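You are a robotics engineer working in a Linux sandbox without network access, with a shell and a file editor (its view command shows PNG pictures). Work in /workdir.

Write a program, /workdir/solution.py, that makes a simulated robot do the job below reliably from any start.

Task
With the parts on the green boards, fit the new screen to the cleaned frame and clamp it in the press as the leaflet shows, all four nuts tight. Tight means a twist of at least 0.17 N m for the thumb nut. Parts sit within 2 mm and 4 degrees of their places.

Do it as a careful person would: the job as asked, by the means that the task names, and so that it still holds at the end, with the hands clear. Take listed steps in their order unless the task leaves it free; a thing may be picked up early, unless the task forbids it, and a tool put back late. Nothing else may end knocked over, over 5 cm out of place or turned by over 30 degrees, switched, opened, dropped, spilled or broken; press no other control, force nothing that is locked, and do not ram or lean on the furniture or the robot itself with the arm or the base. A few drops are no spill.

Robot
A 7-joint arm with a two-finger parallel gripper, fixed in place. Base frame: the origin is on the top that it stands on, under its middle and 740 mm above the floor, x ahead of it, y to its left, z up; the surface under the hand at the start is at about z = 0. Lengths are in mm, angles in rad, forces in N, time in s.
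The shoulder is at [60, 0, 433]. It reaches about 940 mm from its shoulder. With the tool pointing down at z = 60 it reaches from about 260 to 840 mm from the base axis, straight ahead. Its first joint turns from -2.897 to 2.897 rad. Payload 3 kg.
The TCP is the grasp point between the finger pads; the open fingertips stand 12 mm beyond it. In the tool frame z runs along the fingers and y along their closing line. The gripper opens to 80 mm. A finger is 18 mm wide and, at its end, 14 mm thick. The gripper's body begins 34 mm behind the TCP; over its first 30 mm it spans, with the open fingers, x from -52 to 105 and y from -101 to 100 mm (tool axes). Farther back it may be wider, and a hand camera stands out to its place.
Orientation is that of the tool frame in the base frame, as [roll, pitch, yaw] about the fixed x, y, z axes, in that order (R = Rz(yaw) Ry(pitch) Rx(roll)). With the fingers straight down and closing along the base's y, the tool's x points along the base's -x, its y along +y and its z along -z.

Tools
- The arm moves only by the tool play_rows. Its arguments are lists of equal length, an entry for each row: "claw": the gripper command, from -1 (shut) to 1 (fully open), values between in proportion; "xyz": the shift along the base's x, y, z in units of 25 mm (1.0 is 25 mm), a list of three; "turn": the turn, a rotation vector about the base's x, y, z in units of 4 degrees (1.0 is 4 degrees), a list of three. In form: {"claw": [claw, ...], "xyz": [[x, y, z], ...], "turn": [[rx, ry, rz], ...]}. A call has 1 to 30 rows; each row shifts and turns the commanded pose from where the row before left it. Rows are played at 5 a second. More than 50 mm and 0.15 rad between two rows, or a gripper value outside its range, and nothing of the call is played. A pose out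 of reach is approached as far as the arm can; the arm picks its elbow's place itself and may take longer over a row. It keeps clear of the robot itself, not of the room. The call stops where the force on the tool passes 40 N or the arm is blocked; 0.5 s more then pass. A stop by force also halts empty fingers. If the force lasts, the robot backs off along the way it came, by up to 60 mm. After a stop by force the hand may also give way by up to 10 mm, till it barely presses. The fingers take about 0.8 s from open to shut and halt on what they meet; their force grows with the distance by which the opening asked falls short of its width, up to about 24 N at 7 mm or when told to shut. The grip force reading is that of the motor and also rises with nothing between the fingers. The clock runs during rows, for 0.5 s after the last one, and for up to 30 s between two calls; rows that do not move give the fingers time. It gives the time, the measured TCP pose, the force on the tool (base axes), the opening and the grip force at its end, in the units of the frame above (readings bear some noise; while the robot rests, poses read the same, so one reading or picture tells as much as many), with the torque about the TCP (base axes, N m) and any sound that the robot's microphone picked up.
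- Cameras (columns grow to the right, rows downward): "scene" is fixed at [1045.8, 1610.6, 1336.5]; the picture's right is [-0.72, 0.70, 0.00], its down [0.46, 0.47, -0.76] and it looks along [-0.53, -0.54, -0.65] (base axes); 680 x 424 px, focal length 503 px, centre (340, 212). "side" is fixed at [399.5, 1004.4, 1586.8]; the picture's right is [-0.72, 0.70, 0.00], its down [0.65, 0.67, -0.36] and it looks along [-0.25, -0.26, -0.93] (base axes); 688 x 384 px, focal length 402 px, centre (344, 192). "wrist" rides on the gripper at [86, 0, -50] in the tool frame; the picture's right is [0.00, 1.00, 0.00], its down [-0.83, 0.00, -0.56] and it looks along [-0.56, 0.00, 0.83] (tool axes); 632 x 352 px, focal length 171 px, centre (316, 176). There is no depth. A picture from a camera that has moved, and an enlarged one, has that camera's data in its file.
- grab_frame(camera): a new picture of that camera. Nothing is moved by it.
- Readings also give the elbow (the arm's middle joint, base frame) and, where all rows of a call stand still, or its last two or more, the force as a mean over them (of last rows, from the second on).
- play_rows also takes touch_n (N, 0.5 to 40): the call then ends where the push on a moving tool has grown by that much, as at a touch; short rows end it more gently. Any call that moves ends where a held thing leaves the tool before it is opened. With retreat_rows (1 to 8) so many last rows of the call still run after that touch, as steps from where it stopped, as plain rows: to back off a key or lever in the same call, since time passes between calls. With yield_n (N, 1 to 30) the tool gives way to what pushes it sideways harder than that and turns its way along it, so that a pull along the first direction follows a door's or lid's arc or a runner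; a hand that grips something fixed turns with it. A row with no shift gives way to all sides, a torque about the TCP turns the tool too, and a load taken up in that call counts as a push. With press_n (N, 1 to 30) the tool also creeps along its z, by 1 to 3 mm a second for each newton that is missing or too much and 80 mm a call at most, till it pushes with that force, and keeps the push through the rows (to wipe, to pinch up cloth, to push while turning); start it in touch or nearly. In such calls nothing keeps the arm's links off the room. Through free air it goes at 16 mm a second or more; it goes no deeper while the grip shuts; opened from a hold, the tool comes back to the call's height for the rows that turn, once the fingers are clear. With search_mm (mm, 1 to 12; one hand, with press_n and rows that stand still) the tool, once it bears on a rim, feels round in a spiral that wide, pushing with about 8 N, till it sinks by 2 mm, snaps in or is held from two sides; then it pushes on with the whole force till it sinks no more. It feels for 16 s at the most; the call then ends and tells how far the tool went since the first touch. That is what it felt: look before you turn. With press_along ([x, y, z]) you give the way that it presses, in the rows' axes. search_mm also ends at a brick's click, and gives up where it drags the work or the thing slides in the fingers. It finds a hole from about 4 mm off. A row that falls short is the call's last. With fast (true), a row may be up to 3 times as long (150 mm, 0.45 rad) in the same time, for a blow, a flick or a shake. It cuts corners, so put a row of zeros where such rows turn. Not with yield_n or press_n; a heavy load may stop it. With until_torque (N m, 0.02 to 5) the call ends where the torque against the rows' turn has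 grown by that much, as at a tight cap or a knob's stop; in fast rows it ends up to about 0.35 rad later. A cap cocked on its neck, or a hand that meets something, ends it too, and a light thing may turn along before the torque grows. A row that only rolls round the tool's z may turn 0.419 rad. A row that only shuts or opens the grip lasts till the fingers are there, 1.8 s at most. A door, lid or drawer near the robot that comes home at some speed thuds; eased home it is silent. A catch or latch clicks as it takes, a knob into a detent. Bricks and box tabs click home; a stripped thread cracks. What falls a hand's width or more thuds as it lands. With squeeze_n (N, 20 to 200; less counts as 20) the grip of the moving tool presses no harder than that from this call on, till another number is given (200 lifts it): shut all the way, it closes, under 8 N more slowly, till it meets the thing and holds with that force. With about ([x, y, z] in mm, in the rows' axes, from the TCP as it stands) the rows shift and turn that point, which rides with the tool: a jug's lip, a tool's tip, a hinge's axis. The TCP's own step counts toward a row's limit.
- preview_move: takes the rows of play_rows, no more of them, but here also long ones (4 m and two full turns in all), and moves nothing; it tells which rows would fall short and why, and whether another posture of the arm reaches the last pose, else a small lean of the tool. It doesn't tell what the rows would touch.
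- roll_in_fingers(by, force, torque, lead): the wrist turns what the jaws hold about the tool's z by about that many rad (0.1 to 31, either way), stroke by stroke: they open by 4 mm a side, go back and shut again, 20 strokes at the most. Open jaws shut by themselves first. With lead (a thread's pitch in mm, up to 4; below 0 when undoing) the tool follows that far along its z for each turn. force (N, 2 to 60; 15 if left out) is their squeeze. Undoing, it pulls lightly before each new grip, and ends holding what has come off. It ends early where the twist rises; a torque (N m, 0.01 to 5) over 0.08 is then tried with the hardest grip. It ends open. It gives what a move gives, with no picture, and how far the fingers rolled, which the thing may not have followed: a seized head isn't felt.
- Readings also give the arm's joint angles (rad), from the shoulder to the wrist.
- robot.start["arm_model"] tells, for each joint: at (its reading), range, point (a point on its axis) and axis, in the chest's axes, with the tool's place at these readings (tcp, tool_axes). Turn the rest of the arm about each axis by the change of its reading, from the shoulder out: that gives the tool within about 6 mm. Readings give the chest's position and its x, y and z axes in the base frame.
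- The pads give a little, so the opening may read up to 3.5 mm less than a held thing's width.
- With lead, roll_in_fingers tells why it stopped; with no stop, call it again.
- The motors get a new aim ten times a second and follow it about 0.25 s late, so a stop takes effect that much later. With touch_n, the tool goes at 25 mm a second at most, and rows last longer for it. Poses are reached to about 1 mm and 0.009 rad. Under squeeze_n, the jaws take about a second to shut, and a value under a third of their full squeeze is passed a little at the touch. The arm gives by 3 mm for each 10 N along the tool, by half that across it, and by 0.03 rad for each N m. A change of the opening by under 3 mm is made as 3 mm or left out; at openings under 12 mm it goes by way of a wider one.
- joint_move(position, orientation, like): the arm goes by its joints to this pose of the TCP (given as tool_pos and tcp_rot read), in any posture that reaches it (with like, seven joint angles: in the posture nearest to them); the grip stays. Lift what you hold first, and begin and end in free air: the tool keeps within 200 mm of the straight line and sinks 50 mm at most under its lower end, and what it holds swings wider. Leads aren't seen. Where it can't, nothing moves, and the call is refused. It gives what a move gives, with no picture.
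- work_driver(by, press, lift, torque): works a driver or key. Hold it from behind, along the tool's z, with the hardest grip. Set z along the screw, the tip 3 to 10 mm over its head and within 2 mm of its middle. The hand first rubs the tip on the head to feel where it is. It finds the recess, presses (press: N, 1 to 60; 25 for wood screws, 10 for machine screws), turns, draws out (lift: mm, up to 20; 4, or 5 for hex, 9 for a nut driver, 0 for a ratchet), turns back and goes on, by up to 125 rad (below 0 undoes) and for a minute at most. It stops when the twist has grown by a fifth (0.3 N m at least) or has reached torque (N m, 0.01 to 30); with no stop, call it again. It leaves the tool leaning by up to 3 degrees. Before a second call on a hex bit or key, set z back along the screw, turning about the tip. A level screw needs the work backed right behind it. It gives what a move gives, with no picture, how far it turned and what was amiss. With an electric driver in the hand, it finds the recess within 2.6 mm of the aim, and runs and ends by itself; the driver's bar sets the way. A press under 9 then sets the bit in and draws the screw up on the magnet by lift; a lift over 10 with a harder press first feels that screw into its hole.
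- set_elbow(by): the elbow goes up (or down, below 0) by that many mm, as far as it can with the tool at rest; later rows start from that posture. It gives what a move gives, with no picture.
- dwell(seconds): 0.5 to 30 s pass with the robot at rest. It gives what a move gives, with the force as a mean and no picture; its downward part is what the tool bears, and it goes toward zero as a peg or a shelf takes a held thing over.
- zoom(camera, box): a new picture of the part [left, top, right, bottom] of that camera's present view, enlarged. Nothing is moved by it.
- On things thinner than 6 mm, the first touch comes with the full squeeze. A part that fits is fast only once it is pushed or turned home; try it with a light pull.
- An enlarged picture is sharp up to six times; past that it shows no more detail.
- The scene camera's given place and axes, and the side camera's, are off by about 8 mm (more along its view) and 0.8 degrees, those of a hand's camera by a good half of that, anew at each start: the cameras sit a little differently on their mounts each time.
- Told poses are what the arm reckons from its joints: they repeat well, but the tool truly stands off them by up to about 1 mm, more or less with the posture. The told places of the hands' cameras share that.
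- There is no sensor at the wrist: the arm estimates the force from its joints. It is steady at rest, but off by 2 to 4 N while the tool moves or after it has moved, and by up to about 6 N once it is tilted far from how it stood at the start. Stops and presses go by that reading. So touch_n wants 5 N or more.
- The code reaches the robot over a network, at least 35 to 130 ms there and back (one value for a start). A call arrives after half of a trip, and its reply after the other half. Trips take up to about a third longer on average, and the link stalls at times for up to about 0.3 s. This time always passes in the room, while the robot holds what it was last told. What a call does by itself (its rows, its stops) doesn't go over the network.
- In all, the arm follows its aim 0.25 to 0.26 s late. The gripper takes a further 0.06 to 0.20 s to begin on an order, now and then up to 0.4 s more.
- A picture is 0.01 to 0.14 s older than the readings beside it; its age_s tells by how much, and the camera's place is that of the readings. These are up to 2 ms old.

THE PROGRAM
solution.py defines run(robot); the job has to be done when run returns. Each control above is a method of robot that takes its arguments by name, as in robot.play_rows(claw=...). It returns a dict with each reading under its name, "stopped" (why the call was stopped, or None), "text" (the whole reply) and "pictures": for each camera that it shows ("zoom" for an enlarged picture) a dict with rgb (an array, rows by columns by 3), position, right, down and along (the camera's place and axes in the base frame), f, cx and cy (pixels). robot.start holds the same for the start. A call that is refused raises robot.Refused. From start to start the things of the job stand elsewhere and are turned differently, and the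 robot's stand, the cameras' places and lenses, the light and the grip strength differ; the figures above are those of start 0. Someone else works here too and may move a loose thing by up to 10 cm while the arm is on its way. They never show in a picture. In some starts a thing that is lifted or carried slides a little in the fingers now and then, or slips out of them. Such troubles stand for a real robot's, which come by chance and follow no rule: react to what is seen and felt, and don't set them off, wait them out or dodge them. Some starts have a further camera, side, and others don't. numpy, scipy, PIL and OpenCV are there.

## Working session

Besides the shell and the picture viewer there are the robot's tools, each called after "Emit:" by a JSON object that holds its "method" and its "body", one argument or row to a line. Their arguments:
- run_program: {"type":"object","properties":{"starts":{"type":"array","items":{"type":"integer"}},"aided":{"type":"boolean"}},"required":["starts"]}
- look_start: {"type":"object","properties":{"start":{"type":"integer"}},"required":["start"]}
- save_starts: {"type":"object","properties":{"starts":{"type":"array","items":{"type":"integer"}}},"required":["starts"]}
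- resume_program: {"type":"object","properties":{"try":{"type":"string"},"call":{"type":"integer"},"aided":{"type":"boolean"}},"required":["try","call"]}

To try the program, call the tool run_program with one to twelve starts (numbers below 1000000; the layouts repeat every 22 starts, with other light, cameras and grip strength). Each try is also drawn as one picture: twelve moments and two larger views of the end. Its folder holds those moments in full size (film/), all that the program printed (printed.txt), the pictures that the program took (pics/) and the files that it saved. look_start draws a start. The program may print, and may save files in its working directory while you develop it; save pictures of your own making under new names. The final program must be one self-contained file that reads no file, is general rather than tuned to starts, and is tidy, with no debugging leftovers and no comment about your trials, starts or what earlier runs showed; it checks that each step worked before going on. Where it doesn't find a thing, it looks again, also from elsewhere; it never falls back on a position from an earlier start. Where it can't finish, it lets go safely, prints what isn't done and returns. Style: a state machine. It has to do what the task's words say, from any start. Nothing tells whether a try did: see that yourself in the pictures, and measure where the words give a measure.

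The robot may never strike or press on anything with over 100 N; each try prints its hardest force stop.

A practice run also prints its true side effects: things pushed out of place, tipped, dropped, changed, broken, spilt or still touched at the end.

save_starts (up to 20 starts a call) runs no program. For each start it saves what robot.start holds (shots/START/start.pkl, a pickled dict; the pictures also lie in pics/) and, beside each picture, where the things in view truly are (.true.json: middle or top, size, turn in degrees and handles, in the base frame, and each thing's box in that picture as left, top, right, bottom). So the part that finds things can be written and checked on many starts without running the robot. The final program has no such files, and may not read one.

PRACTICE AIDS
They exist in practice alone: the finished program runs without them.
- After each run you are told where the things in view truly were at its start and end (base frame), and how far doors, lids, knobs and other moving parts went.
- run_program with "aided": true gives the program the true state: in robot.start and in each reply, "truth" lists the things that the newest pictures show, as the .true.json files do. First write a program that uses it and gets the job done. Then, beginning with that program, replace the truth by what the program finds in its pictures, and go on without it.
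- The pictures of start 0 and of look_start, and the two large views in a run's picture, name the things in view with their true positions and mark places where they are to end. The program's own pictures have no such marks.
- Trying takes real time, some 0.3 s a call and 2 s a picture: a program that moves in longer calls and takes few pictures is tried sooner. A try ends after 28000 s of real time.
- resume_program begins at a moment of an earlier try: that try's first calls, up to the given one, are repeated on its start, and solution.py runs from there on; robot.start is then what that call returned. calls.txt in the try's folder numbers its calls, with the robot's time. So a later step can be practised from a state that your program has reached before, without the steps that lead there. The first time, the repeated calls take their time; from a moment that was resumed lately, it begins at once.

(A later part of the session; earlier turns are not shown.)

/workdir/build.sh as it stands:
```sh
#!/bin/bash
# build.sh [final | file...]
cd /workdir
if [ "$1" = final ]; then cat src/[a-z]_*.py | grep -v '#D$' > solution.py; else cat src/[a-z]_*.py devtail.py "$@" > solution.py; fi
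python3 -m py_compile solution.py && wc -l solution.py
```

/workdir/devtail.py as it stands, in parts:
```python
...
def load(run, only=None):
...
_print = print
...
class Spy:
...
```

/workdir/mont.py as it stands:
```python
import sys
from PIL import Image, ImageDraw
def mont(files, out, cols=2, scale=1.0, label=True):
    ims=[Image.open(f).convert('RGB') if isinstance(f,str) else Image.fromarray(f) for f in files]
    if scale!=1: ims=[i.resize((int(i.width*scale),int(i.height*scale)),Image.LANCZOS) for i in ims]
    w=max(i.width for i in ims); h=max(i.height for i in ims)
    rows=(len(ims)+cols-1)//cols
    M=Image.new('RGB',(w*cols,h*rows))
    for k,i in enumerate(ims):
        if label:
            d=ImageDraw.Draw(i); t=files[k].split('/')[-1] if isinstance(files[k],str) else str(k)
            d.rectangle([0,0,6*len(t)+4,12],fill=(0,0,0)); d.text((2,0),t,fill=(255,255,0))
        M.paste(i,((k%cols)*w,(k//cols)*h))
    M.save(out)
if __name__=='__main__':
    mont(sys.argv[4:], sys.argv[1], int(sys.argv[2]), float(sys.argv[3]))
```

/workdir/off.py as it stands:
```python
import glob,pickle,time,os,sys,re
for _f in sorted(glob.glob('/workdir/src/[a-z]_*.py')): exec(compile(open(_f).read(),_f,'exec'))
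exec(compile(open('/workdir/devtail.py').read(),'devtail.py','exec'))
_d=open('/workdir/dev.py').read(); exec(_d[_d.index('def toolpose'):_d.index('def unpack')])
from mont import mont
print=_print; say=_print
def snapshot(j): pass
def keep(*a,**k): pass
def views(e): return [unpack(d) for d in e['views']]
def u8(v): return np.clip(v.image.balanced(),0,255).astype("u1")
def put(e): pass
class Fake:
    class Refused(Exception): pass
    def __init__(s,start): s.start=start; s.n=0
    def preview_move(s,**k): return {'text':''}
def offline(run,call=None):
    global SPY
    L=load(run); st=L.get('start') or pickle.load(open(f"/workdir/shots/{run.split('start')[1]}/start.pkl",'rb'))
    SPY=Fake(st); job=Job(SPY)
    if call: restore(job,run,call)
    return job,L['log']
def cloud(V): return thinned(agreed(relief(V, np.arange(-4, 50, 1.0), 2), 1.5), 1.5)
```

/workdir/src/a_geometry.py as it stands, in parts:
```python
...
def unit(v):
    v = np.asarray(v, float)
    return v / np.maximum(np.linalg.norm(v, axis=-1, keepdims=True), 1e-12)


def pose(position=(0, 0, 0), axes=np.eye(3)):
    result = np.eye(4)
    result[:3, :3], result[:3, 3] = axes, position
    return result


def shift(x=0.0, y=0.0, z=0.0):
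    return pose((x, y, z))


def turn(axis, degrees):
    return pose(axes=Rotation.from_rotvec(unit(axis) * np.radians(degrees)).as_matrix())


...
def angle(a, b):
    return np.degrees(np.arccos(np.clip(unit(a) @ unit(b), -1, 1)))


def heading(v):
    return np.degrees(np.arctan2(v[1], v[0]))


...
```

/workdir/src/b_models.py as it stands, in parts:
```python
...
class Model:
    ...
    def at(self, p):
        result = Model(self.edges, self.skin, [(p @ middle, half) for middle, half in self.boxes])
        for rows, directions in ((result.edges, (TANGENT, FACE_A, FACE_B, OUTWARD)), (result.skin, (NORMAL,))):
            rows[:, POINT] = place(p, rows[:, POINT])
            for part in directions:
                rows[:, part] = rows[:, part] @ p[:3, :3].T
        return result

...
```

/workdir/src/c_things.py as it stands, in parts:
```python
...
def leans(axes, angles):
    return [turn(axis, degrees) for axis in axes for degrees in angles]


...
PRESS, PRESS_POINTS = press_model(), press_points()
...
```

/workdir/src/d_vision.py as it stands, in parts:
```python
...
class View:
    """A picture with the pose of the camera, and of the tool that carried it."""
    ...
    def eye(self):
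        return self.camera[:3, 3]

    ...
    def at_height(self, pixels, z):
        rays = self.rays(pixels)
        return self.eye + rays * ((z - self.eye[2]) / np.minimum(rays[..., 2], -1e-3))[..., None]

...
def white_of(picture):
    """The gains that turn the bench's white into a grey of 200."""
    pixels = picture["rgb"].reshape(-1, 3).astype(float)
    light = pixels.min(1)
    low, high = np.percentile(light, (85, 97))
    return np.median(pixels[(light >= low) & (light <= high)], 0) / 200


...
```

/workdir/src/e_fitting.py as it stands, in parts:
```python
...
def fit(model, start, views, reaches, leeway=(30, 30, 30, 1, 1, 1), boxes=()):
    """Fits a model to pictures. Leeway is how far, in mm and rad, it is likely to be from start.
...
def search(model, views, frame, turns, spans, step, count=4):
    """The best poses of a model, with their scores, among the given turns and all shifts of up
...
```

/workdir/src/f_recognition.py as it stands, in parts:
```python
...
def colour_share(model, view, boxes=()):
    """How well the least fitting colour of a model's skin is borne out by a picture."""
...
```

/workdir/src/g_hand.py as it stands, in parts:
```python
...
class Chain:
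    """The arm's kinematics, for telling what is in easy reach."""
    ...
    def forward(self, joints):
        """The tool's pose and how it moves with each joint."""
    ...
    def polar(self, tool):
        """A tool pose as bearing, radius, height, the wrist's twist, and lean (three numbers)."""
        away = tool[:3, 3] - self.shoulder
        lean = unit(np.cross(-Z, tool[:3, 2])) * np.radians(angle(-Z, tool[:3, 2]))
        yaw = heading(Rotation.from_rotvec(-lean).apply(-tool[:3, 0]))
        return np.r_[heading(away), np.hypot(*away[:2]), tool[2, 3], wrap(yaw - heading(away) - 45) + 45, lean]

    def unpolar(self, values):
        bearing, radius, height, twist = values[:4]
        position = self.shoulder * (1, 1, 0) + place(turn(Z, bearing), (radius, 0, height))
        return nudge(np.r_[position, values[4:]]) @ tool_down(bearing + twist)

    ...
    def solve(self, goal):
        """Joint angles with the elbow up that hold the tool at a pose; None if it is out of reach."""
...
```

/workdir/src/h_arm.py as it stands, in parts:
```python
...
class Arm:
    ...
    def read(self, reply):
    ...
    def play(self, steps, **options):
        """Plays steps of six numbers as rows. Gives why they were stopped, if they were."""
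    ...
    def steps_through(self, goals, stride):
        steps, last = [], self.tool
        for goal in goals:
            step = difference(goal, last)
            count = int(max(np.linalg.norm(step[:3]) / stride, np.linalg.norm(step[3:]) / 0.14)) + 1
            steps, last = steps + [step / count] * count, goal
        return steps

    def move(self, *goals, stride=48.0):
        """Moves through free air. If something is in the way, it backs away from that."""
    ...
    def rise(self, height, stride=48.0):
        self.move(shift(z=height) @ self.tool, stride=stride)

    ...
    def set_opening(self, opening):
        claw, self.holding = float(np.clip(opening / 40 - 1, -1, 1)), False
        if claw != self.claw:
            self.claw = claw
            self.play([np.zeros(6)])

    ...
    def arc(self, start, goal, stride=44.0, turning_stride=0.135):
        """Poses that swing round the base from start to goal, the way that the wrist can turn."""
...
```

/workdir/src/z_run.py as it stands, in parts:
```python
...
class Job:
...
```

```bash
cd /workdir && cat > /tmp/t3.py <<'E'
exec(open('off.py').read())
np.set_printoptions(precision=2)
def chk(ch,q0,goal):
    q1=ch.solve(goal)
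    if q1 is None: return 'nosolve'
    P=np.array([ch.forward(q0+(q1-q0)*t)[0] for t in np.linspace(0,1,30)]); p=P[:,:3,3]; d=unit(p[-1]-p[0])
    off=np.linalg.norm((p-p[0])-np.outer(np.clip((p-p[0])@d,0,np.linalg.norm(p[-1]-p[0])),d),axis=1)
    return 'off %.0f sink %.0f tiltmax %.0f minr %.0f dq %s'%(off.max(),min(p[0,2],p[-1,2])-p[:,2].min(),max(angle(T[:3,2],-Z) for T in P),np.hypot(*(p-ch.shoulder)[:,:2].T).min(),q1-q0)
def qs(run,n):
    L=pickle.load(open(f'runs/{run}/log.pkl','rb'))
    for c in L['calls'][::-1]:
        if c[0]<=n and c[4] and 'joint angles' in c[4]: return np.array(eval(re.search(r'joint angles: (\[.*?\])',c[4]).group(1))),Chain(L['start'])
q,ch=qs('032_start32',2); T=ch.forward(q)[0]; print(q,T[:3,3],ch.polar(T),ch.shoulder)
for b in (ch.polar(T)[0],60,120): print(chk(ch,q,ch.unpolar(np.r_[b,450,430,0,0,0,0])@turn(Y,12)))
for run,n in (('032_start26',310),('032_start26',314),('032_start26',319),('032_start26',340),('032_start39',845)):
    q,ch=qs(run,n); T=ch.forward(q)[0]; b,r,h,tw=ch.polar(T)[:4]; print(run,n,q,ch.polar(T))
    for o,u in ((420,260),(440,340),(450,430)): print('   ',chk(ch,q,ch.unpolar(np.r_[b,o,u,np.clip(tw,-45,135),0,0,0])))
E
python3 /tmp/t3.py; grep -h -c unwound runs/032*/said.txt | tr '\n' ' '; for s in 22 23 26 28 29 30 31 33 38 39 40; do echo $s $(wc -l < runs/032_start$s/calls.txt) $(tail -1 runs/032_start$s/printed.txt); done
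```

```text
[ 0.91 -1.03  0.97  2.64  0.81  1.35  1.32] [-87.04 323.60 400.22] [ 114.47  355.52  400.22 -114.57    0.00    0.00   -0.00] [ 60.20   0.00 433.00]
off 79 sink 0 tiltmax 12 minr 356 dq [ 1.09  0.86 -0.97 -0.41 -0.81 -0.06 -1.33]
off 82 sink 0 tiltmax 12 minr 356 dq [ 0.14  0.86 -0.97 -0.41 -0.81 -0.06 -1.33]
off 77 sink 0 tiltmax 12 minr 356 dq [ 1.19  0.86 -0.97 -0.41 -0.81 -0.06 -1.33]
032_start26 310 [ 0.60  0.24 -0.09  2.88  0.97  0.03 -0.72] [ 14.84 302.16 129.67  -0.01   0.00   0.00  -0.00]
    off 38 sink 0 tiltmax 7 minr 302 dq [-0.34 -0.31  0.09 -0.22 -0.97  0.51  0.72]
    off 60 sink 0 tiltmax 11 minr 302 dq [-0.34 -0.44  0.09 -0.34 -0.97  0.76  0.72]
    off 86 sink 0 tiltmax 14 minr 302 dq [-0.34 -0.53  0.09 -0.50 -0.97  1.01  0.72]
032_start26 314 [ 1.04  0.24 -0.09  2.92  1.92  0.02 -1.22] [ 31.78 219.23 129.07 -17.16  -0.00   0.00   0.00]
    off 60 sink 0 tiltmax 14 minr 219 dq [-0.48 -0.30  0.09 -0.26 -1.92  0.52  1.52]
    off 96 sink 0 tiltmax 21 minr 219 dq [-0.48 -0.43  0.09 -0.37 -1.92  0.77  1.52]
    off 135 sink 0 tiltmax 27 minr 219 dq [-0.48 -0.53  0.09 -0.53 -1.92  1.02  1.52]
032_start26 319 [-0.87  0.49  1.07  3.03  1.27 -0.45 -1.35] [ -2.07 218.13 129.36  16.67  -0.00  -0.00   0.00]
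    off 58 sink 6 tiltmax 9 minr 218 dq [ 0.84 -0.55 -1.07 -0.37 -1.27  0.99  1.06]
    off 83 sink 4 tiltmax 11 minr 218 dq [ 0.84 -0.68 -1.07 -0.49 -1.27  1.24  1.06]
    off 115 sink 3 tiltmax 14 minr 218 dq [ 0.84 -0.78 -1.07 -0.64 -1.27  1.49  1.06]
032_start26 340 [ 0.12  0.31 -0.29  2.88 -1.97 -0.19 -0.56] [ 16.56 203.82 130.26 118.43   0.10   0.09  -0.00]
    off 68 sink 0 tiltmax 13 minr 204 dq [ 0.17 -0.37  0.29 -0.22  1.97  0.73 -1.51]
    off 105 sink 0 tiltmax 19 minr 204 dq [ 0.17 -0.50  0.29 -0.34  1.97  0.98 -1.51]
    off 147 sink 0 tiltmax 25 minr 204 dq [ 0.17 -0.60  0.29 -0.49  1.97  1.23 -1.51]
032_start39 845 [ 1.91  0.51 -0.77  2.59 -2.02 -0.38 -0.92] [ 77.64 303.05 129.94 161.98  -0.00  -0.00   0.00]
    off 67 sink 0 tiltmax 18 minr 303 dq [-0.56 -0.57  0.77  0.07  2.02  0.92 -1.43]
    off 96 sink 0 tiltmax 23 minr 303 dq [-0.56 -0.70  0.77 -0.05  2.02  1.17 -1.43]
    off 132 sink 0 tiltmax 28 minr 303 dq [-0.56 -0.80  0.77 -0.20  2.02  1.42 -1.43]
1 0 5 3 3 0 3 0 2 0 1 3 22 1106 peak 219 calls 1106 cpu 760 t 2505.2
23 1022 peak 216 calls 1022 cpu 604 t 2330.8
26 383 peak 212 calls 383 cpu 319 t 651.5
28 1047 peak 213 calls 1047 cpu 607 t 2521.9
29 1097 peak 220 calls 1097 cpu 653 t 2453.2
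30 765 peak 216 calls 765 cpu 816 t 1390.5
31 1221 peak 234 calls 1221 cpu 846 t 2641.9
33 652 peak 235 calls 652 cpu 1084 t 1440.5
38 581 peak 221 calls 581 cpu 1047 t 1328.7
39 883 peak 223 calls 883 cpu 629 t 1731.3
40 939 peak 214 calls 939 cpu 555 t 2189.7
```

```bash
cd /workdir && cat > exp.py <<'E'
def run(robot):
    global SPY
    SPY = Spy(robot); job = Job(SPY); arm = job.arm; ch = arm.chain
    def jm(tag, goal, like=True):
        k = dict(position=goal[:3, 3].tolist(), orientation=Rotation.from_matrix(goal[:3, :3]).as_euler("xyz").tolist())
        if like is True: k['like'] = ch.solve(goal).tolist()
        elif like is not None: k['like'] = list(map(float, like))
        try: arm.read(robot.joint_move(**k)); _print(tag, 'ok', arm.joints, arm.reply['elbow']); return True
        except robot.Refused as x: _print(tag, 'REF', str(x)[:100])
    _print(arm.reply['elbow'])
    jm('tiny', shift(z=20) @ arm.tool, arm.joints)
    arm.rise(max(400 - arm.tool[2, 3], 0)); _print(arm.joints, arm.reply['elbow'])
    first = ch.polar(arm.tool)[0]
    goal = ch.unpolar(np.r_[first, 450, 430, 0, 0, 0, 0]) @ turn(Y, 12)
    jm('tiny', shift(z=20) @ arm.tool, arm.joints)
    if jm('again', goal): return
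    arm.read(robot.set_elbow(by=200)); _print('elbow', arm.joints, arm.reply['elbow'])
    if jm('after elbow', goal): return
    arm.move(*arm.arc(arm.tool, goal)); _print('rows', arm.joints, arm.reply['elbow'])
    if jm('after rows', goal): return
    arm.read(robot.set_elbow(by=200)); _print('elbow', arm.joints, arm.reply['elbow'])
    if jm('after elbow', goal): return
E
./build.sh exp.py
```

```text
2460 solution.py
```

Emit:
{"method": "run_program", "body": {
  "starts": [32],
  "aided": true
}}

```text
start 32: the program ran to its end; ended at 9 s after 10 calls; force stops 0; side effects: none; picture: runs/034_start32/film.png
truly, at the start (base frame, mm): cleaned phone frame middle [177.0, 783.0, 17.0], turned -90.0 degrees; replacement screen middle [256.0, 782.0, 15.0], turned -90.0 degrees; pressure pad middle [332.0, 375.0, 17.0], turned 0.0 degrees; press plate middle [303.0, 713.0, 29.0], turned 88.0 degrees; end stop middle [484.0, 299.0, 9.0], turned 60.0 degrees; end stop middle [43.0, 381.0, 9.0], turned -176.0 degrees; stop sleeve middle [13.0, 533.0, 8.0], turned -124.0 degrees; stop sleeve middle [157.0, 495.0, 8.0], turned 160.0 degrees; stop sleeve middle [91.0, 447.0, 8.0], turned -132.0 degrees; thumb nut middle [375.0, 315.0, 13.0], turned 106.0 degrees; thumb nut middle [383.0, 604.0, 8.0], turned 53.0 degrees; thumb nut middle [278.0, 312.0, 13.0], turned 74.0 degrees; thumb nut middle [276.0, 260.0, 13.0], turned 149.0 degrees
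truly, at the end (base frame, mm): cleaned phone frame middle [177.0, 783.0, 17.0], turned -90.0 degrees; replacement screen middle [256.0, 782.0, 15.0], turned -90.0 degrees; pressure pad middle [332.0, 375.0, 17.0], turned 0.0 degrees; press plate middle [303.0, 713.0, 29.0], turned 88.0 degrees; end stop middle [484.0, 299.0, 9.0], turned 60.0 degrees; end stop middle [43.0, 381.0, 9.0], turned -176.0 degrees; stop sleeve middle [13.0, 533.0, 8.0], turned -124.0 degrees; stop sleeve middle [157.0, 495.0, 8.0], turned 160.0 degrees; stop sleeve middle [340.0, 514.0, 8.0], turned -27.0 degrees; stop sleeve middle [91.0, 447.0, 8.0], turned -132.0 degrees; thumb nut middle [375.0, 315.0, 13.0], turned 106.0 degrees; thumb nut middle [383.0, 604.0, 8.0], turned 53.0 degrees; thumb nut middle [278.0, 312.0, 13.0], turned 74.0 degrees; thumb nut middle [276.0, 260.0, 13.0], turned 149.0 degrees
[-136.8, -129.0, 659.0]
tiny ok [ 0.9 -0.9  1.1  2.7  0.9  1.1  1.3] [-135.0, -136.8, 656.1]
[ 0.9 -1.0  1.0  2.6  0.8  1.3  1.3] [-144.0, -151.0, 637.9]
tiny REF it found no way there; nothing moved
again REF it found no way there; nothing moved
elbow [ 0.9 -1.0  1.0  2.6  0.8  1.3  1.3] [-143.8, -151.0, 639.0]
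after elbow REF it found no way there; nothing moved
rows [ 0.3 -1.2  1.2  2.1  0.9  1.8 -0.8] [-228.1, -17.0, 585.9]
after rows REF it found no way there; nothing moved
elbow [ 0.3 -1.2  1.2  2.1  0.9  1.8 -0.8] [-228.1, -17.0, 585.9]
after elbow REF it found no way there; nothing moved
```

```bash
cd /workdir && ls runs/034_start32/film | tail -5; python3 - <<'E'
import pickle,glob,numpy as np
np.set_printoptions(precision=2,suppress=True)
for f in sorted(glob.glob('shots/*/start.pkl'),key=lambda f:int(f.split('/')[1])):
    s=pickle.load(open(f,'rb')); print(f.split('/')[1],np.array(s['joint angles']),np.round(s['tool_pos']),np.round(s['elbow']))
for f in sorted(glob.glob('runs/032*/log.pkl')):
    s=pickle.load(open(f,'rb'))['start']; print(f.split('/')[1],np.array(s['joint angles']),np.round(s['tool_pos']),np.round(s['elbow']))
E
```

```text
07_8s.png
08_8s.png
09_9s.png
10_9s.png
11_9s.png
0 [ 0.49  0.09 -0.    2.36  0.    0.69  0.48] [508. 236. 292.] [156.  51. 741.]
1 [ 0.84  0.17  0.03  2.34 -0.01  0.63  0.89] [390. 397. 263.] [147. 102. 731.]
2 [ 0.94 -0.14  0.03  2.53  0.01  0.75  0.97] [313. 370. 325.] [ 81.  33. 757.]
3 [0.47 0.07 0.01 2.36 0.   0.71 0.48] [509. 233. 298.] [153.  48. 742.]
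4 [ 0.39 -0.29 -0.88  2.57 -0.32  0.78 -0.23] [ 445. -194.  327.] [ 48. -74. 751.]
5 [ 1.2  -0.08  0.02  2.68  0.    0.54  1.22] [203. 387. 261.] [ 79.  53. 755.]
6 [0.98 0.04 0.01 2.32 0.   0.79 0.99] [339. 430. 327.] [111.  79. 746.]
7 [ 0.61 -0.14  0.05  2.46  0.01  0.83  0.66] [424. 286. 352.] [ 87.  24. 758.]
8 [ 0.86 -0.23  0.02  2.54  0.01  0.83  0.88] [336. 337. 354.] [ 64.   7. 760.]
9 [ 0.65 -0.32  0.05  2.63  0.02  0.83  0.68] [371. 262. 354.] [ 41. -10. 759.]
10 [ 2.23  0.22 -0.36  2.18  0.11  0.75  1.8 ] [-108.  531.  293.] [ -6. 133. 724.]
11 [ 0.72 -0.12 -0.96  2.63 -0.17  0.58 -0.09] [476. -91. 269.] [112. -44. 752.]
12 [ 0.05 -0.1   0.04  2.54  0.01  0.7   0.08] [506.  39. 307.] [110.   6. 756.]
13 [0.85 0.13 0.   2.39 0.   0.62 0.85] [391. 377. 266.] [141.  92. 736.]
14 [ 0.86 -0.06  0.05  2.63  0.01  0.57  0.9 ] [324. 338. 268.] [ 99.  51. 753.]
15 [ 1.02 -0.18  0.03  2.49  0.01  0.83  1.04] [288. 390. 354.] [ 71.  22. 759.]
16 [ 0.7  -0.01  0.01  2.6   0.    0.55  0.72] [391. 287. 258.] [120.  52. 750.]
17 [ 1.   -0.09  0.71  2.48  0.09  0.73  1.64] [ -2. 460. 315.] [ 33.  57. 754.]
18 [ 1.   -0.07  0.05  2.54  0.01  0.68  1.05] [283. 394. 300.] [ 88.  53. 754.]
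19 [-1.2   0.19  0.65  2.37 -0.19  0.63 -0.4 ] [ 496. -260.  262.] [152. -97. 731.]
032_start22 [ 0.83 -0.33  0.05  2.7   0.02  0.78  0.86] [310. 301. 335.] [ 41. -15. 759.]
032_start23 [-0.01  0.1   0.07  2.43 -0.01  0.61  0.06] [550.  25. 265.] [174.   4. 739.]
032_start26 [ 1.19 -0.39  0.02  2.68  0.01  0.86  1.2 ] [197. 362. 360.] [ 42. -41. 757.]
032_start28 [1.09 0.01 0.01 2.54 0.   0.58 1.1 ] [266. 406. 266.] [ 99.  77. 748.]
032_start29 [ 0.95 -0.2   0.03  2.49  0.01  0.85  0.98] [307. 375. 361.] [ 68.  16. 759.]
032_start30 [ 0.93 -0.06  0.04  2.42  0.    0.79  0.96] [335. 395. 334.] [ 95.  52. 754.]
032_start31 [-0.27 -0.02  0.    2.54  0.    0.63 -0.27] [ 498. -122.  281.] [132. -20. 751.]
032_start32 [ 0.9  -0.88  1.16  2.75  0.93  1.09  1.32] [-87. 324. 317.] [-137. -129.  659.]
032_start33 [ 0.1   0.15  0.    2.4  -0.    0.59  0.1 ] [558.  50. 254.] [188.  13. 733.]
032_start38 [ 0.44 -0.07  0.04  2.45  0.    0.76  0.47] [480. 219. 324.] [115.  29. 754.]
032_start39 [ 0.81 -0.13  0.03  2.66  0.01  0.61  0.83] [340. 310. 282.] [ 87.  32. 757.]
032_start40 [ 0.07 -0.29  0.03  2.67  0.01  0.76  0.09] [459.  40. 332.] [ 48.   2. 759.]
```

View /workdir/runs/034_start32/film.png

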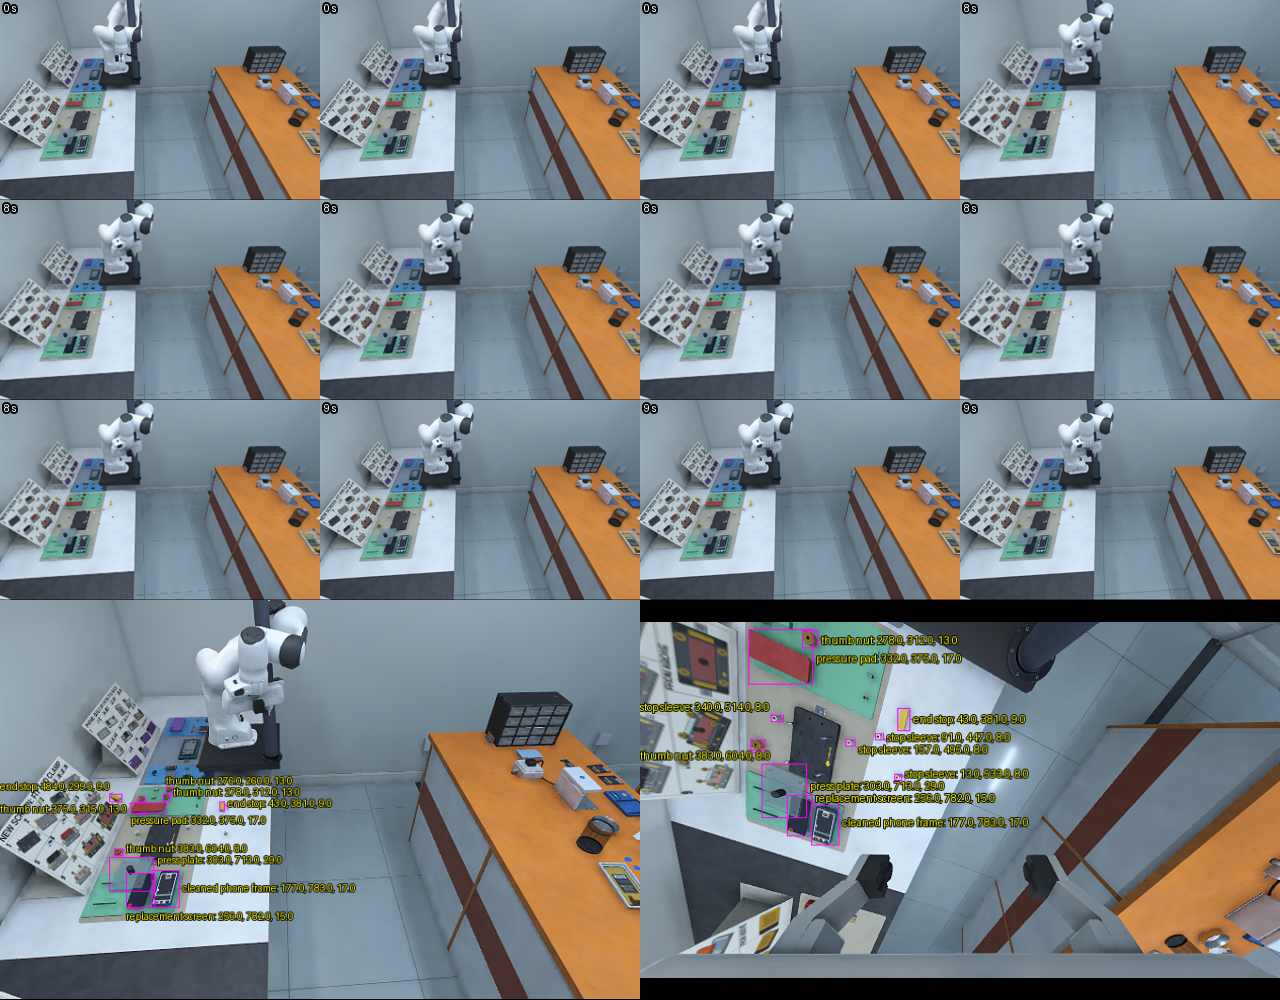

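```bash
cd /workdir && cat > exp.py <<'E'
def run(robot):
    global SPY
    SPY = Spy(robot); job = Job(SPY); arm = job.arm; ch = arm.chain; arm.claw = -1
    np.set_printoptions(precision=2)
    def jm(tag, goal, like=True):
        k = dict(position=goal[:3, 3].tolist(), orientation=Rotation.from_matrix(goal[:3, :3]).as_euler("xyz").tolist())
        if like is True: k['like'] = ch.solve(goal).tolist()
        elif like is not None: k['like'] = list(map(float, like))
        try: arm.read(robot.joint_move(**k)); _print(tag, 'ok', arm.joints, arm.opening); return True
        except robot.Refused as x: _print(tag, 'REF', str(x)[:100])
    _print(arm.joints, ch.polar(arm.tool))
    jm('tiny', shift(z=10) @ arm.tool, arm.joints)
    b, r, h, tw = ch.polar(arm.tool)[:4]
    if jm('goal', ch.unpolar(np.r_[b, 420, 260, tw, 0, 0, 0])): return
    if jm('goal tw0', ch.unpolar(np.r_[b, 420, 260, 0, 0, 0, 0])): return
    for r, h in ((250, 140), (300, 140), (350, 150), (400, 150)):
        arm.play(arm.steps_through([ch.unpolar(np.r_[b, r, h, tw, 0, 0, 0])], 30)); _print(r, h, arm.joints)
        jm('tiny', shift(z=5) @ arm.tool, arm.joints)
        if jm('goal', ch.unpolar(np.r_[b, 420, 260, tw, 0, 0, 0])): return
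E
./build.sh exp.py
```

```text
2457 solution.py
```

Emit:
{"method": "resume_program", "body": {
  "try": "032_start26",
  "call": 340,
  "aided": true
}}

```text
start 26: the program ran to its end; ended at 594 s after 16 calls; force stops 0; side effects: sp earpiece is still touched; picture: runs/035_start26/film.png
truly, at the start (base frame, mm): cleaned phone frame middle [625.0, 434.0, 17.0], turned -149.0 degrees; replacement screen middle [666.0, 368.0, 21.0], turned -148.0 degrees; pressure pad middle [429.0, -40.0, 17.0], turned -45.0 degrees; press plate middle [776.0, 362.0, 23.0], turned 113.0 degrees; end stop middle [559.0, 50.0, 9.0], turned 98.0 degrees; end stop middle [398.0, -124.0, 14.0], turned 115.0 degrees; stop sleeve middle [231.0, 93.0, 8.0], turned 168.0 degrees; stop sleeve middle [355.0, 134.0, 8.0], turned 118.0 degrees; stop sleeve middle [320.0, 82.0, 13.0], turned 133.0 degrees; thumb nut middle [647.0, 137.0, 8.0], turned 129.0 degrees; thumb nut middle [391.0, 67.0, 10.0], turned 69.0 degrees; thumb nut middle [510.0, -8.0, 8.0], turned 11.0 degrees; thumb nut middle [254.0, 192.0, 8.0], turned 168.0 degrees
truly, at the end (base frame, mm): cleaned phone frame middle [495.0, 149.0, 16.0], turned -135.0 degrees; selfie camera middle [293.0, 93.0, 15.0], turned -135.0 degrees; earpiece middle [445.0, 114.0, 142.0], turned -135.0 degrees; fingerprint reader middle [464.0, 119.0, 17.0], turned -135.0 degrees; replacement screen middle [666.0, 367.0, 14.0], turned -148.0 degrees; pressure pad middle [429.0, -40.0, 17.0], turned -45.0 degrees; press plate middle [456.0, 365.0, 16.0], turned 104.0 degrees; end stop middle [550.0, 203.0, 14.0], turned -135.0 degrees; end stop middle [441.0, 94.0, 14.0], turned 45.0 degrees; stop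 sleeve middle [397.0, 235.0, 8.0], turned -90.0 degrees; stop sleeve middle [231.0, 93.0, 8.0], turned 168.0 degrees; stop sleeve middle [355.0, 134.0, 8.0], turned 118.0 degrees; stop sleeve middle [320.0, 82.0, 13.0], turned 133.0 degrees; thumb nut middle [647.0, 137.0, 8.0], turned 129.0 degrees; thumb nut middle [391.0, 67.0, 10.0], turned 69.0 degrees; thumb nut middle [510.0, -8.0, 8.0], turned 11.0 degrees
[ 0.12  0.31 -0.29  2.88 -1.97 -0.19 -0.56] [ 16.50 203.89 130.40 118.45   0.10   0.09  -0.00]
tiny ok [ 0.32  0.29 -0.46  2.87 -2.07 -0.25 -0.42] 5.7
goal REF it found no way there; nothing moved
goal tw0 REF it found no way there; nothing moved
250 140 [ 0.68  0.33 -0.64  2.76 -2.12 -0.23 -0.16]
tiny ok [ 0.75  0.33 -0.70  2.75 -2.16 -0.25 -0.11] 5.7
goal REF it found no way there; nothing moved
300 140 [ 0.83  0.47 -0.74  2.58 -2.15 -0.37 -0.03]
tiny ok [ 0.86  0.46 -0.77  2.58 -2.17 -0.38 -0.00] 5.7
goal REF it found no way there; nothing moved
350 150 [ 0.93  0.58 -0.82  2.40 -2.20 -0.52  0.10]
tiny ok [ 0.95  0.58 -0.84  2.40 -2.21 -0.53  0.12] 5.7
goal REF it found no way there; nothing moved
400 150 [ 0.79  0.64 -0.67  2.18 -2.39 -0.57  0.35]
tiny ok [ 0.79  0.62 -0.66  2.17 -2.42 -0.57  0.38] 5.7
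goal REF it found no way there; nothing moved
```

```bash
cd /workdir && cat > exp.py <<'E'
def run(robot):
    global SPY
    SPY = Spy(robot); job = Job(SPY); arm = job.arm; ch = arm.chain; arm.claw = -1
    np.set_printoptions(precision=2)
    def jm(tag, goal, like=True):
        k = dict(position=goal[:3, 3].tolist(), orientation=Rotation.from_matrix(goal[:3, :3]).as_euler("xyz").tolist())
        if like is True: k['like'] = ch.solve(goal).tolist()
        elif like is not None: k['like'] = list(map(float, like))
        try: arm.read(robot.joint_move(**k)); _print(tag, 'ok', arm.joints, arm.opening, 't', arm.reply['t']); return True
        except robot.Refused as x: _print(tag, 'REF', str(x)[:100])
    b, r, h, tw = ch.polar(arm.tool)[:4]; q0 = arm.joints
    goal = ch.unpolar(np.r_[b, 420, 260, tw, 0, 0, 0]); q1 = ch.solve(goal); _print(q0, q1, ch.forward(q0)[0][:3, 3], arm.tool[:3, 3])
    jm('nolike', goal, None)
    t = 0
    for _ in range(8):
        for d in (1, 0.5, 0.25, 0.1):
            u = min(t + d, 1); q = q0 + (q1 - q0) * u
            if jm('to %.2f' % u, ch.forward(q)[0], q): t = u; break
        else: break
        if t == 1: break
    jm('back', ch.forward(q0)[0], q0)
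    arm.set_opening(30)
    jm('empty', goal)
E
./build.sh exp.py
```

```text
2461 solution.py
```

Emit:
{"method": "resume_program", "body": {
  "try": "032_start26",
  "call": 340,
  "aided": true
}}

```text
start 26: the program ran to its end; ended at 595 s after 6 calls; force stops 0; side effects: none; picture: runs/036_start26/film.png
truly, at the start (base frame, mm): cleaned phone frame middle [625.0, 434.0, 17.0], turned -149.0 degrees; replacement screen middle [666.0, 368.0, 21.0], turned -148.0 degrees; pressure pad middle [429.0, -40.0, 17.0], turned -45.0 degrees; press plate middle [776.0, 362.0, 23.0], turned 113.0 degrees; end stop middle [559.0, 50.0, 9.0], turned 98.0 degrees; end stop middle [398.0, -124.0, 14.0], turned 115.0 degrees; stop sleeve middle [231.0, 93.0, 8.0], turned 168.0 degrees; stop sleeve middle [355.0, 134.0, 8.0], turned 118.0 degrees; stop sleeve middle [320.0, 82.0, 13.0], turned 133.0 degrees; thumb nut middle [647.0, 137.0, 8.0], turned 129.0 degrees; thumb nut middle [391.0, 67.0, 10.0], turned 69.0 degrees; thumb nut middle [510.0, -8.0, 8.0], turned 11.0 degrees; thumb nut middle [254.0, 192.0, 8.0], turned 168.0 degrees
truly, at the end (base frame, mm): cleaned phone frame middle [495.0, 149.0, 16.0], turned -135.0 degrees; fingerprint reader middle [464.0, 119.0, 17.0], turned -135.0 degrees; replacement screen middle [666.0, 367.0, 14.0], turned -148.0 degrees; pressure pad middle [429.0, -40.0, 17.0], turned -45.0 degrees; press plate middle [456.0, 365.0, 16.0], turned 104.0 degrees; end stop middle [550.0, 203.0, 14.0], turned -135.0 degrees; end stop middle [441.0, 94.0, 14.0], turned 45.0 degrees; stop sleeve middle [397.0, 235.0, 8.0], turned -90.0 degrees; stop sleeve middle [231.0, 93.0, 8.0], turned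 168.0 degrees; stop sleeve middle [355.0, 134.0, 8.0], turned 118.0 degrees; stop sleeve middle [320.0, 82.0, 13.0], turned 133.0 degrees; thumb nut middle [647.0, 137.0, 8.0], turned 129.0 degrees; thumb nut middle [391.0, 67.0, 10.0], turned 69.0 degrees; thumb nut middle [510.0, -8.0, 8.0], turned 11.0 degrees; thumb nut middle [254.0, 192.0, 8.0], turned 168.0 degrees; wide green parts board middle [342.0, -26.0, 7.0], turned -135.0 degrees
[ 0.12  0.31 -0.29  2.88 -1.97 -0.19 -0.56] [ 0.29 -0.06  0.00  2.66  0.00  0.54 -2.07] [255.27  58.18 130.26] [255.40  58.00 130.40]
nolike ok [-1.42  0.57  1.62  2.60 -0.86  0.78 -1.46] 5.7 t 589.0
to 1.00 ok [ 0.25 -0.06  0.04  2.66  0.01  0.55 -2.08] 5.7 t 592.6
back REF it found no way there; nothing moved
empty ok [ 0.25 -0.06  0.04  2.66  0.01  0.55 -2.08] 29.7 t 594.5
```

```bash
cd /workdir && python3 - <<'E'
s=open('exp.py').read()
s=s.replace("    jm('nolike', goal, None)\n","")
s=s.replace("    jm('back', ch.forward(q0)[0], q0)\n    arm.set_opening(30)\n    jm('empty', goal)\n","""    jm('back', ch.forward(q0)[0], q0)
    arm.set_opening(30)
    jm('back empty', ch.forward(q0)[0], q0)
    jm('empty', goal)
""")
open('exp.py','w').write(s)
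E
./build.sh exp.py
```

```text
2461 solution.py
```

Emit:
{"method": "resume_program", "body": {
  "try": "032_start26",
  "call": 340,
  "aided": true
}}

```text
start 26: the program ran to its end; ended at 599 s after 9 calls; force stops 0; side effects: none; picture: runs/037_start26/film.png
truly, at the start (base frame, mm): cleaned phone frame middle [625.0, 434.0, 17.0], turned -149.0 degrees; replacement screen middle [666.0, 368.0, 21.0], turned -148.0 degrees; pressure pad middle [429.0, -40.0, 17.0], turned -45.0 degrees; press plate middle [776.0, 362.0, 23.0], turned 113.0 degrees; end stop middle [559.0, 50.0, 9.0], turned 98.0 degrees; end stop middle [398.0, -124.0, 14.0], turned 115.0 degrees; stop sleeve middle [231.0, 93.0, 8.0], turned 168.0 degrees; stop sleeve middle [355.0, 134.0, 8.0], turned 118.0 degrees; stop sleeve middle [320.0, 82.0, 13.0], turned 133.0 degrees; thumb nut middle [647.0, 137.0, 8.0], turned 129.0 degrees; thumb nut middle [391.0, 67.0, 10.0], turned 69.0 degrees; thumb nut middle [510.0, -8.0, 8.0], turned 11.0 degrees; thumb nut middle [254.0, 192.0, 8.0], turned 168.0 degrees
truly, at the end (base frame, mm): cleaned phone frame middle [495.0, 149.0, 16.0], turned -135.0 degrees; fingerprint reader middle [464.0, 119.0, 17.0], turned -135.0 degrees; replacement screen middle [666.0, 367.0, 14.0], turned -148.0 degrees; pressure pad middle [429.0, -40.0, 17.0], turned -45.0 degrees; press plate middle [456.0, 365.0, 16.0], turned 104.0 degrees; end stop middle [550.0, 203.0, 14.0], turned -135.0 degrees; end stop middle [441.0, 94.0, 14.0], turned 45.0 degrees; stop sleeve middle [397.0, 235.0, 8.0], turned -90.0 degrees; stop sleeve middle [231.0, 93.0, 8.0], turned 168.0 degrees; stop sleeve middle [355.0, 134.0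, 8.0], turned 118.0 degrees; stop sleeve middle [320.0, 82.0, 13.0], turned 133.0 degrees; thumb nut middle [647.0, 137.0, 8.0], turned 129.0 degrees; thumb nut middle [391.0, 67.0, 10.0], turned 69.0 degrees; thumb nut middle [510.0, -8.0, 8.0], turned 11.0 degrees; thumb nut middle [254.0, 192.0, 8.0], turned 168.0 degrees; wide green parts board middle [342.0, -26.0, 7.0], turned -135.0 degrees
[ 0.12  0.31 -0.29  2.88 -1.97 -0.19 -0.56] [ 0.29 -0.06  0.00  2.66  0.00  0.54 -2.07] [255.27  58.18 130.26] [255.40  58.00 130.40]
to 1.00 REF it found no way there; nothing moved
to 0.50 REF it found no way there; nothing moved
to 0.25 ok [ 0.15  0.22 -0.21  2.83 -1.46 -0.01 -0.95] 5.7 t 587.0
to 1.00 ok [ 0.23 -0.06  0.07  2.66  0.01  0.54 -2.08] 5.7 t 590.0
back REF it found no way there; nothing moved
back empty ok [ 0.13  0.31 -0.29  2.87 -2.01 -0.19 -0.51] 29.7 t 595.5
empty ok [ 0.20 -0.06  0.09  2.66  0.02  0.54 -2.08] 29.7 t 599.0
```

```bash
cd /workdir && ls runs/032_start29/pics | head -12; ls runs/032_start29/pics | wc -l; cat runs/032_start29/pics/$(ls runs/032_start29/pics | grep json | sed -n 5p) | head -c 600; sed -n 1,60p runs/032_start29/calls.txt | tr '\n' ';' | cut -c1-1400; cat src/d_vision.py | sed -n 1,133p
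```

```text
000_scene.json
000_scene.png
000_side.json
000_side.png
000_wrist.json
000_wrist.png
001_zoom.json
001_zoom.png
004_zoom.json
004_zoom.png
005_zoom.json
005_zoom.png
508
{"position": [267.7, 314.2, 496.9], "right": [-0.8328, 0.5536, -0.0033], "down": [0.5111, 0.7713, 0.3793], "along": [0.2126, 0.3142, -0.9252], "f": 211.2, "cx": 316.0, "cy": 217.2, "age_s": 0.122}1 0.1 s zoom;2 1.4 s play_rows;3 3.5 s joint_move;4 3.6 s zoom;5 5.0 s zoom;6 5.2 s zoom;7 5.4 s zoom;8 6.4 s joint_move;9 6.5 s zoom;10 8.0 s zoom;11 8.2 s zoom;12 8.5 s zoom;13 11.1 s joint_move;14 11.2 s zoom;15 12.6 s zoom;16 12.8 s zoom;17 13.0 s zoom;18 15.9 s joint_move;19 15.9 s zoom;20 17.3 s zoom;21 17.6 s zoom;22 17.9 s zoom;23 20.8 s joint_move;24 20.9 s zoom;25 22.3 s zoom;26 22.6 s zoom;27 22.8 s zoom;28 23.1 s zoom;29 23.9 s play_rows;30 24.7 s joint_move;31 24.8 s zoom;32 26.0 s zoom;33 26.3 s zoom;34 26.6 s zoom;35 27.5 s joint_move;36 27.6 s zoom;37 28.9 s zoom;38 29.3 s zoom;39 29.6 s zoom;40 32.3 s joint_move;41 32.4 s zoom;42 34.0 s zoom;43 34.4 s zoom;44 34.7 s zoom;45 37.4 s joint_move;46 37.5 s zoom;47 38.9 s zoom;48 39.2 s zoom;49 39.5 s zoom;50 42.4 s joint_move;51 42.5 s zoom;52 43.9 s zoom;53 44.2 s zoom;54 44.6 s zoom;55 45.1 s zoom;56 45.9 s play_rows;57 46.7 s joint_move;58 46.7 s zoom;59 48.5 s zoom;60 48.9 s zoom;


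# ----------------------------------------------------------------------------------------------
# Pictures: projection, colours, heights from several views, and the fitting of models.
# ----------------------------------------------------------------------------------------------

class Image:
    """The pixels of a picture, and the gains that balance its white."""

    def __init__(self, rgb, white):
        self.rgb, self.white = np.asarray(rgb, "u1"), np.float32(white)

    def balanced(self):
        return cv2.transform(np.float32(self.rgb), np.diag(1 / self.white))

    @functools.lru_cache(maxsize=15)
    def blurred(self, level):
        return cv2.GaussianBlur(self.balanced(), (0, 0), 2 ** (level / 2))


class View:
    """A picture with the pose of the camera, and of the tool that carried it."""

    def __init__(self, picture, camera, tool, white):
        self.image = Image(picture["rgb"], white)
        self.size = np.array(self.image.rgb.shape[1::-1])
        self.f = picture["f"]
        self.centre = np.array([picture["cx"], picture["cy"]]) - 0.5
        self.camera, self.tool = camera, tool

    @property
    def eye(self):
        return self.camera[:3, 3]

    def within(self, frame):
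        """The same picture, with its camera told in another frame."""
        other = copy.copy(self)
        other.camera = inverse(frame) @ self.camera
        return other

    def project(self, points):
        local = (points - self.eye) @ self.camera[:3, :3]
        return local[..., :2] / np.maximum(local[..., 2:], 1e-3) * self.f + self.centre

    def rays(self, pixels):
        flat = (pixels - self.centre) / self.f
        return np.concatenate([flat, np.ones_like(flat[..., :1])], -1) @ self.camera[:3, :3].T

    def at_height(self, pixels, z):
        rays = self.rays(pixels)
        return self.eye + rays * ((z - self.eye[2]) / np.minimum(rays[..., 2], -1e-3))[..., None]

    def contains(self, pixels, margin=0):
        inside = (pixels >= margin) & (pixels <= self.size - 1 - margin)
        return inside[..., 0] & inside[..., 1]

    def scale(self, point):
        """Pixels to a millimetre at a point."""
        return self.f / max((point - self.eye) @ self.camera[:3, 2], 1.0)

    def sample(self, pixels, sigma=0.7):
        image = self.image.blurred(min(max(round(2 * np.log2(sigma)), -1), 7))
        return cv2.remap(image, pixels.astype("f4"), None, cv2.INTER_LINEAR, borderMode=cv2.BORDER_REPLICATE)

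    def homography(self, z):
        """From a level plane at height z to the picture."""
        lens = np.array([[self.f, 0, self.centre[0]], [0, self.f, self.centre[1]], [0, 0, 1]])
        return lens @ self.camera[:3, :3].T @ np.c_[X, Y, z * Z - self.eye]


def likeness(image, colour):
    """How well, from 0 to 1, the pixels of a white-balanced picture pass for a colour."""
    def above(values, low, high):
        return np.clip((values - low) / (high - low), 0, 1)

    hue, saturation, value = np.moveaxis(cv2.cvtColor(np.float32(image), cv2.COLOR_RGB2HSV), -1, 0)
    if colour in (DARK, GLASS, NOT_GLASS):
        dark = above(value, 120, 80) * above(saturation * value, 40, 25)
        glass = np.maximum(dark, above(abs(hue - 220), 35, 25) * above(saturation, 0.15, 0.25))
        return {DARK: dark, GLASS: glass, NOT_GLASS: 1 - glass}[colour]
    if colour == GREY:
        return above(saturation, 0.45, 0.3)
    if colour == PALE:
        return above(value, 55, 95) * above(saturation, 0.28, 0.18)
    middle, width = {YELLOW: (48, 11), ORANGE: (24, 7), RED: (0, 10), GREEN: (150, 18), BLUE: (210, 15)}[colour]
    vivid = above(saturation, 0.2, 0.3) if colour == GREEN else above(saturation, 0.28, 0.42)
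    return above(abs(wrap(hue - middle)), width + 6, width) * vivid * above(value, 25, 45)


def white_of(picture):
    """The gains that turn the bench's white into a grey of 200."""
    pixels = picture["rgb"].reshape(-1, 3).astype(float)
    light = pixels.min(1)
    low, high = np.percentile(light, (85, 97))
    return np.median(pixels[(light >= low) & (light <= high)], 0) / 200


def relief(views, heights, shrink):
    """Points on the edges that the views agree on, found by sweeping a level plane."""
    size = tuple(views[0].size // shrink)
    small = np.array([[1, 0, 0.5 - shrink / 2], [0, 1, 0.5 - shrink / 2], [0, 0, shrink]])
    details = []
    for view in views:
        image = np.log(cv2.resize(view.image.balanced(), size, interpolation=cv2.INTER_AREA) + 20)
        details.append(cv2.GaussianBlur(image, (0, 0), 0.7) - cv2.GaussianBlur(image, (0, 0), 1.6))

    def window(image):
        return cv2.blur(cv2.transform(image, np.ones((1, 3), "f4")), (5, 5))

    points = []
    for view, detail in zip(views, details):
        energy = window(detail * detail)
        sharp = cv2.transform(detail * detail, np.ones((1, 3), "f4"))
        floor = max(4 * np.median(sharp), 1e-4)
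        rows, columns = np.nonzero((sharp > floor) & (energy > floor))
        gaps = [np.linalg.norm(other.eye - view.eye) for other in views]
        others = np.argsort(gaps)[1:6]
        score = np.empty((len(heights), len(rows)), "f4")
        for i, z in enumerate(heights):
            back, agreement = np.linalg.inv(small @ view.homography(z)), []
            for k in others:
                warped = cv2.warpPerspective(details[k], small @ views[k].homography(z) @ back, size,
                                             flags=cv2.INTER_LINEAR | cv2.WARP_INVERSE_MAP)
                both = (energy + window(warped * warped))[rows, columns]
                agreement.append(2 * window(warped * detail)[rows, columns] / both)
            score[i] = np.sort(agreement, 0)[-2:].mean(0)
        best = score.argmax(0)
        apart = abs(np.arange(len(heights))[:, None] - best) > 3
        sure = (score.max(0) > 0.75) & (score.max(0) > np.where(apart, score, -1).max(0) + 0.15)
        sure &= best < len(heights) - 1
        pixels = (np.c_[columns, rows][sure] + 0.5) * shrink - 0.5
        points.append(view.at_height(pixels, heights[best[sure]]))
    return points
```

```bash
cd /workdir && cat > /tmp/t4.py <<'E'
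exec(open('off.py').read())
import json
from PIL import Image as PI
def pic(run,n,name='zoom'):
    d=json.load(open(f'runs/{run}/pics/{n:03d}_{name}.json')); d['rgb']=np.array(PI.open(f'runs/{run}/pics/{n:03d}_{name}.png').convert('RGB')); return d
def vw(d,white): return View(d,pose(d['position'],Rotation.from_matrix(np.c_[d['right'],d['down'],d['along']]).as_matrix()),np.eye(4),white)
TP={29:(566,290),22:(601,185),23:(637,290),26:(495,149),28:(601,255),30:(295,505),31:(531,184),33:(566,220),38:(295,505),39:(295,505),40:(565,219)}
for s,tp in TP.items():
    run=f'032_start{s}'; white=white_of(pic(run,0,'wrist'))
    for n in ((4,9) if s==29 else (4,)):
        view=vw(pic(run,n),white); bearing=heading(view.camera[:3,2])
        below = pose((*view.eye[:2], 12)) @ turn(Z, bearing) @ shift(x=120)
        G=search(PRESS, [view], below, leans([Z], range(0, 360, 5)), (330, 550, 0), 5.0, 3)
        print(s,n,'bearing %.0f'%bearing,[('%.2f'%a,int(np.hypot(*(g[:2,3]-tp)))) for a,g in G])
        for k in range(1,4 if s==29 else 2):
            close=vw(pic(run,n+k),white); mid=close.at_height(close.size/2,12); guess=min(G,key=lambda g:np.linalg.norm(g[1][:3,3]-mid))[1]
            a,guess=search(PRESS,[close],guess,leans([Z], np.r_[-8:9:2, 172:189:2]),(16,16,6),2.0)[0]
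            where, score = fit(PRESS, guess, [close], (4, 3, 2, 1.5, 1), (30, 30, 5, 0.003, 0.003, 1))
            print('     ','%.2f %.2f'%(a,score),'d',int(np.hypot(*(where[:2,3]-tp))),'yaw %.0f'%heading(where[:3,0]), 'col %.2f'%colour_share(PRESS.at(where),close))
E
python3 /tmp/t4.py
```

```text
29 4 bearing 56 [('0.88', 4), ('0.69', 4), ('0.62', 19)]
      0.93 0.36 d 4 yaw 45 col 0.96
      0.92 0.37 d 4 yaw 45 col 0.96Traceback (most recent call last):
  File "/tmp/t4.py", line 16, in <module>
    close=vw(pic(run,n+k),white); mid=close.at_height(close.size/2,12); guess=min(G,key=lambda g:np.linalg.norm(g[1][:3,3]-mid))[1]
             ~~~^^^^^^^^^
  File "/tmp/t4.py", line 5, in pic
    d=json.load(open(f'runs/{run}/pics/{n:03d}_{name}.json')); d['rgb']=np.array(PI.open(f'runs/{run}/pics/{n:03d}_{name}.png').convert('RGB')); return d
                ~~~~^^^^^^^^^^^^^^^^^^^^^^^^^^^^^^^^^^^^^^^^
FileNotFoundError: [Errno 2] No such file or directory: 'runs/032_start29/pics/007_zoom.json'
```

View /workdir/runs/032_start29/pics/005_zoom.png

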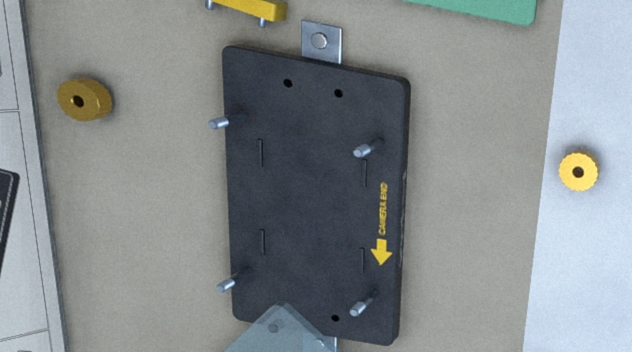

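```bash
cd /workdir && python3 - <<'E'
s=open('/tmp/t4.py').read()
s=s.replace("for n in ((4,9) if s==29 else (4,)):","for n in ((4,9,14,19,24) if s==29 else (4,)):\n        if not os.path.exists(f'runs/{run}/pics/{n:03d}_zoom.json'): continue")
s=s.replace("            close=vw(","            if not os.path.exists(f'runs/{run}/pics/{n+k:03d}_zoom.json'): continue\n            close=vw(")
open('/tmp/t4.py','w').write(s)
E
python3 /tmp/t4.py
```

```text
29 4 bearing 56 [('0.88', 4), ('0.69', 4), ('0.62', 19)]
      0.93 0.36 d 4 yaw 45 col 0.96
      0.92 0.37 d 4 yaw 45 col 0.96
29 19 bearing 0 [('0.69', 10), ('0.60', 10), ('0.50', 20)]
      0.00 0.00 d 32 yaw 37 col 0.00
22 4 bearing 50 [('0.89', 4), ('0.73', 6), ('0.61', 10)]
      0.90 0.65 d 3 yaw 45 col 1.00
23 4 bearing 3 [('0.64', 8), ('0.56', 19), ('0.47', 429)]
      0.75 0.67 d 3 yaw 45 col 0.71
26 4 bearing 70 [('0.87', 2), ('0.73', 2), ('0.61', 19)]
      0.92 0.55 d 6 yaw 45 col 1.00
28 4 bearing 63 [('0.87', 5), ('0.74', 5), ('0.60', 28)]
      0.94 0.38 d 7 yaw 45 col 0.88
30 4 bearing 56 [('0.59', 4), ('0.52', 525), ('0.51', 4)]
      0.58 0.82 d 4 yaw 90 col 0.05
31 4 bearing -16 [('0.71', 3), ('0.61', 3), ('0.52', 17)]
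      0.85 0.41 d 5 yaw 45 col 0.87
33 4 bearing 5 [('0.55', 28), ('0.53', 3), ('0.52', 474)]
      0.54 0.09 d 32 yaw -109 col 0.49
38 4 bearing 28 [('0.48', 1), ('0.42', 429), ('0.42', 3)]
      0.69 0.69 d 1 yaw 90 col 0.43
39 4 bearing 48 [('0.60', 4), ('0.51', 4), ('0.48', 531)]
      0.70 0.78 d 4 yaw 90 col 0.00
40 4 bearing 6 [('0.48', 8), ('0.46', 353), ('0.45', 479)]
      0.50 0.74 d 8 yaw 45 col 0.02
```

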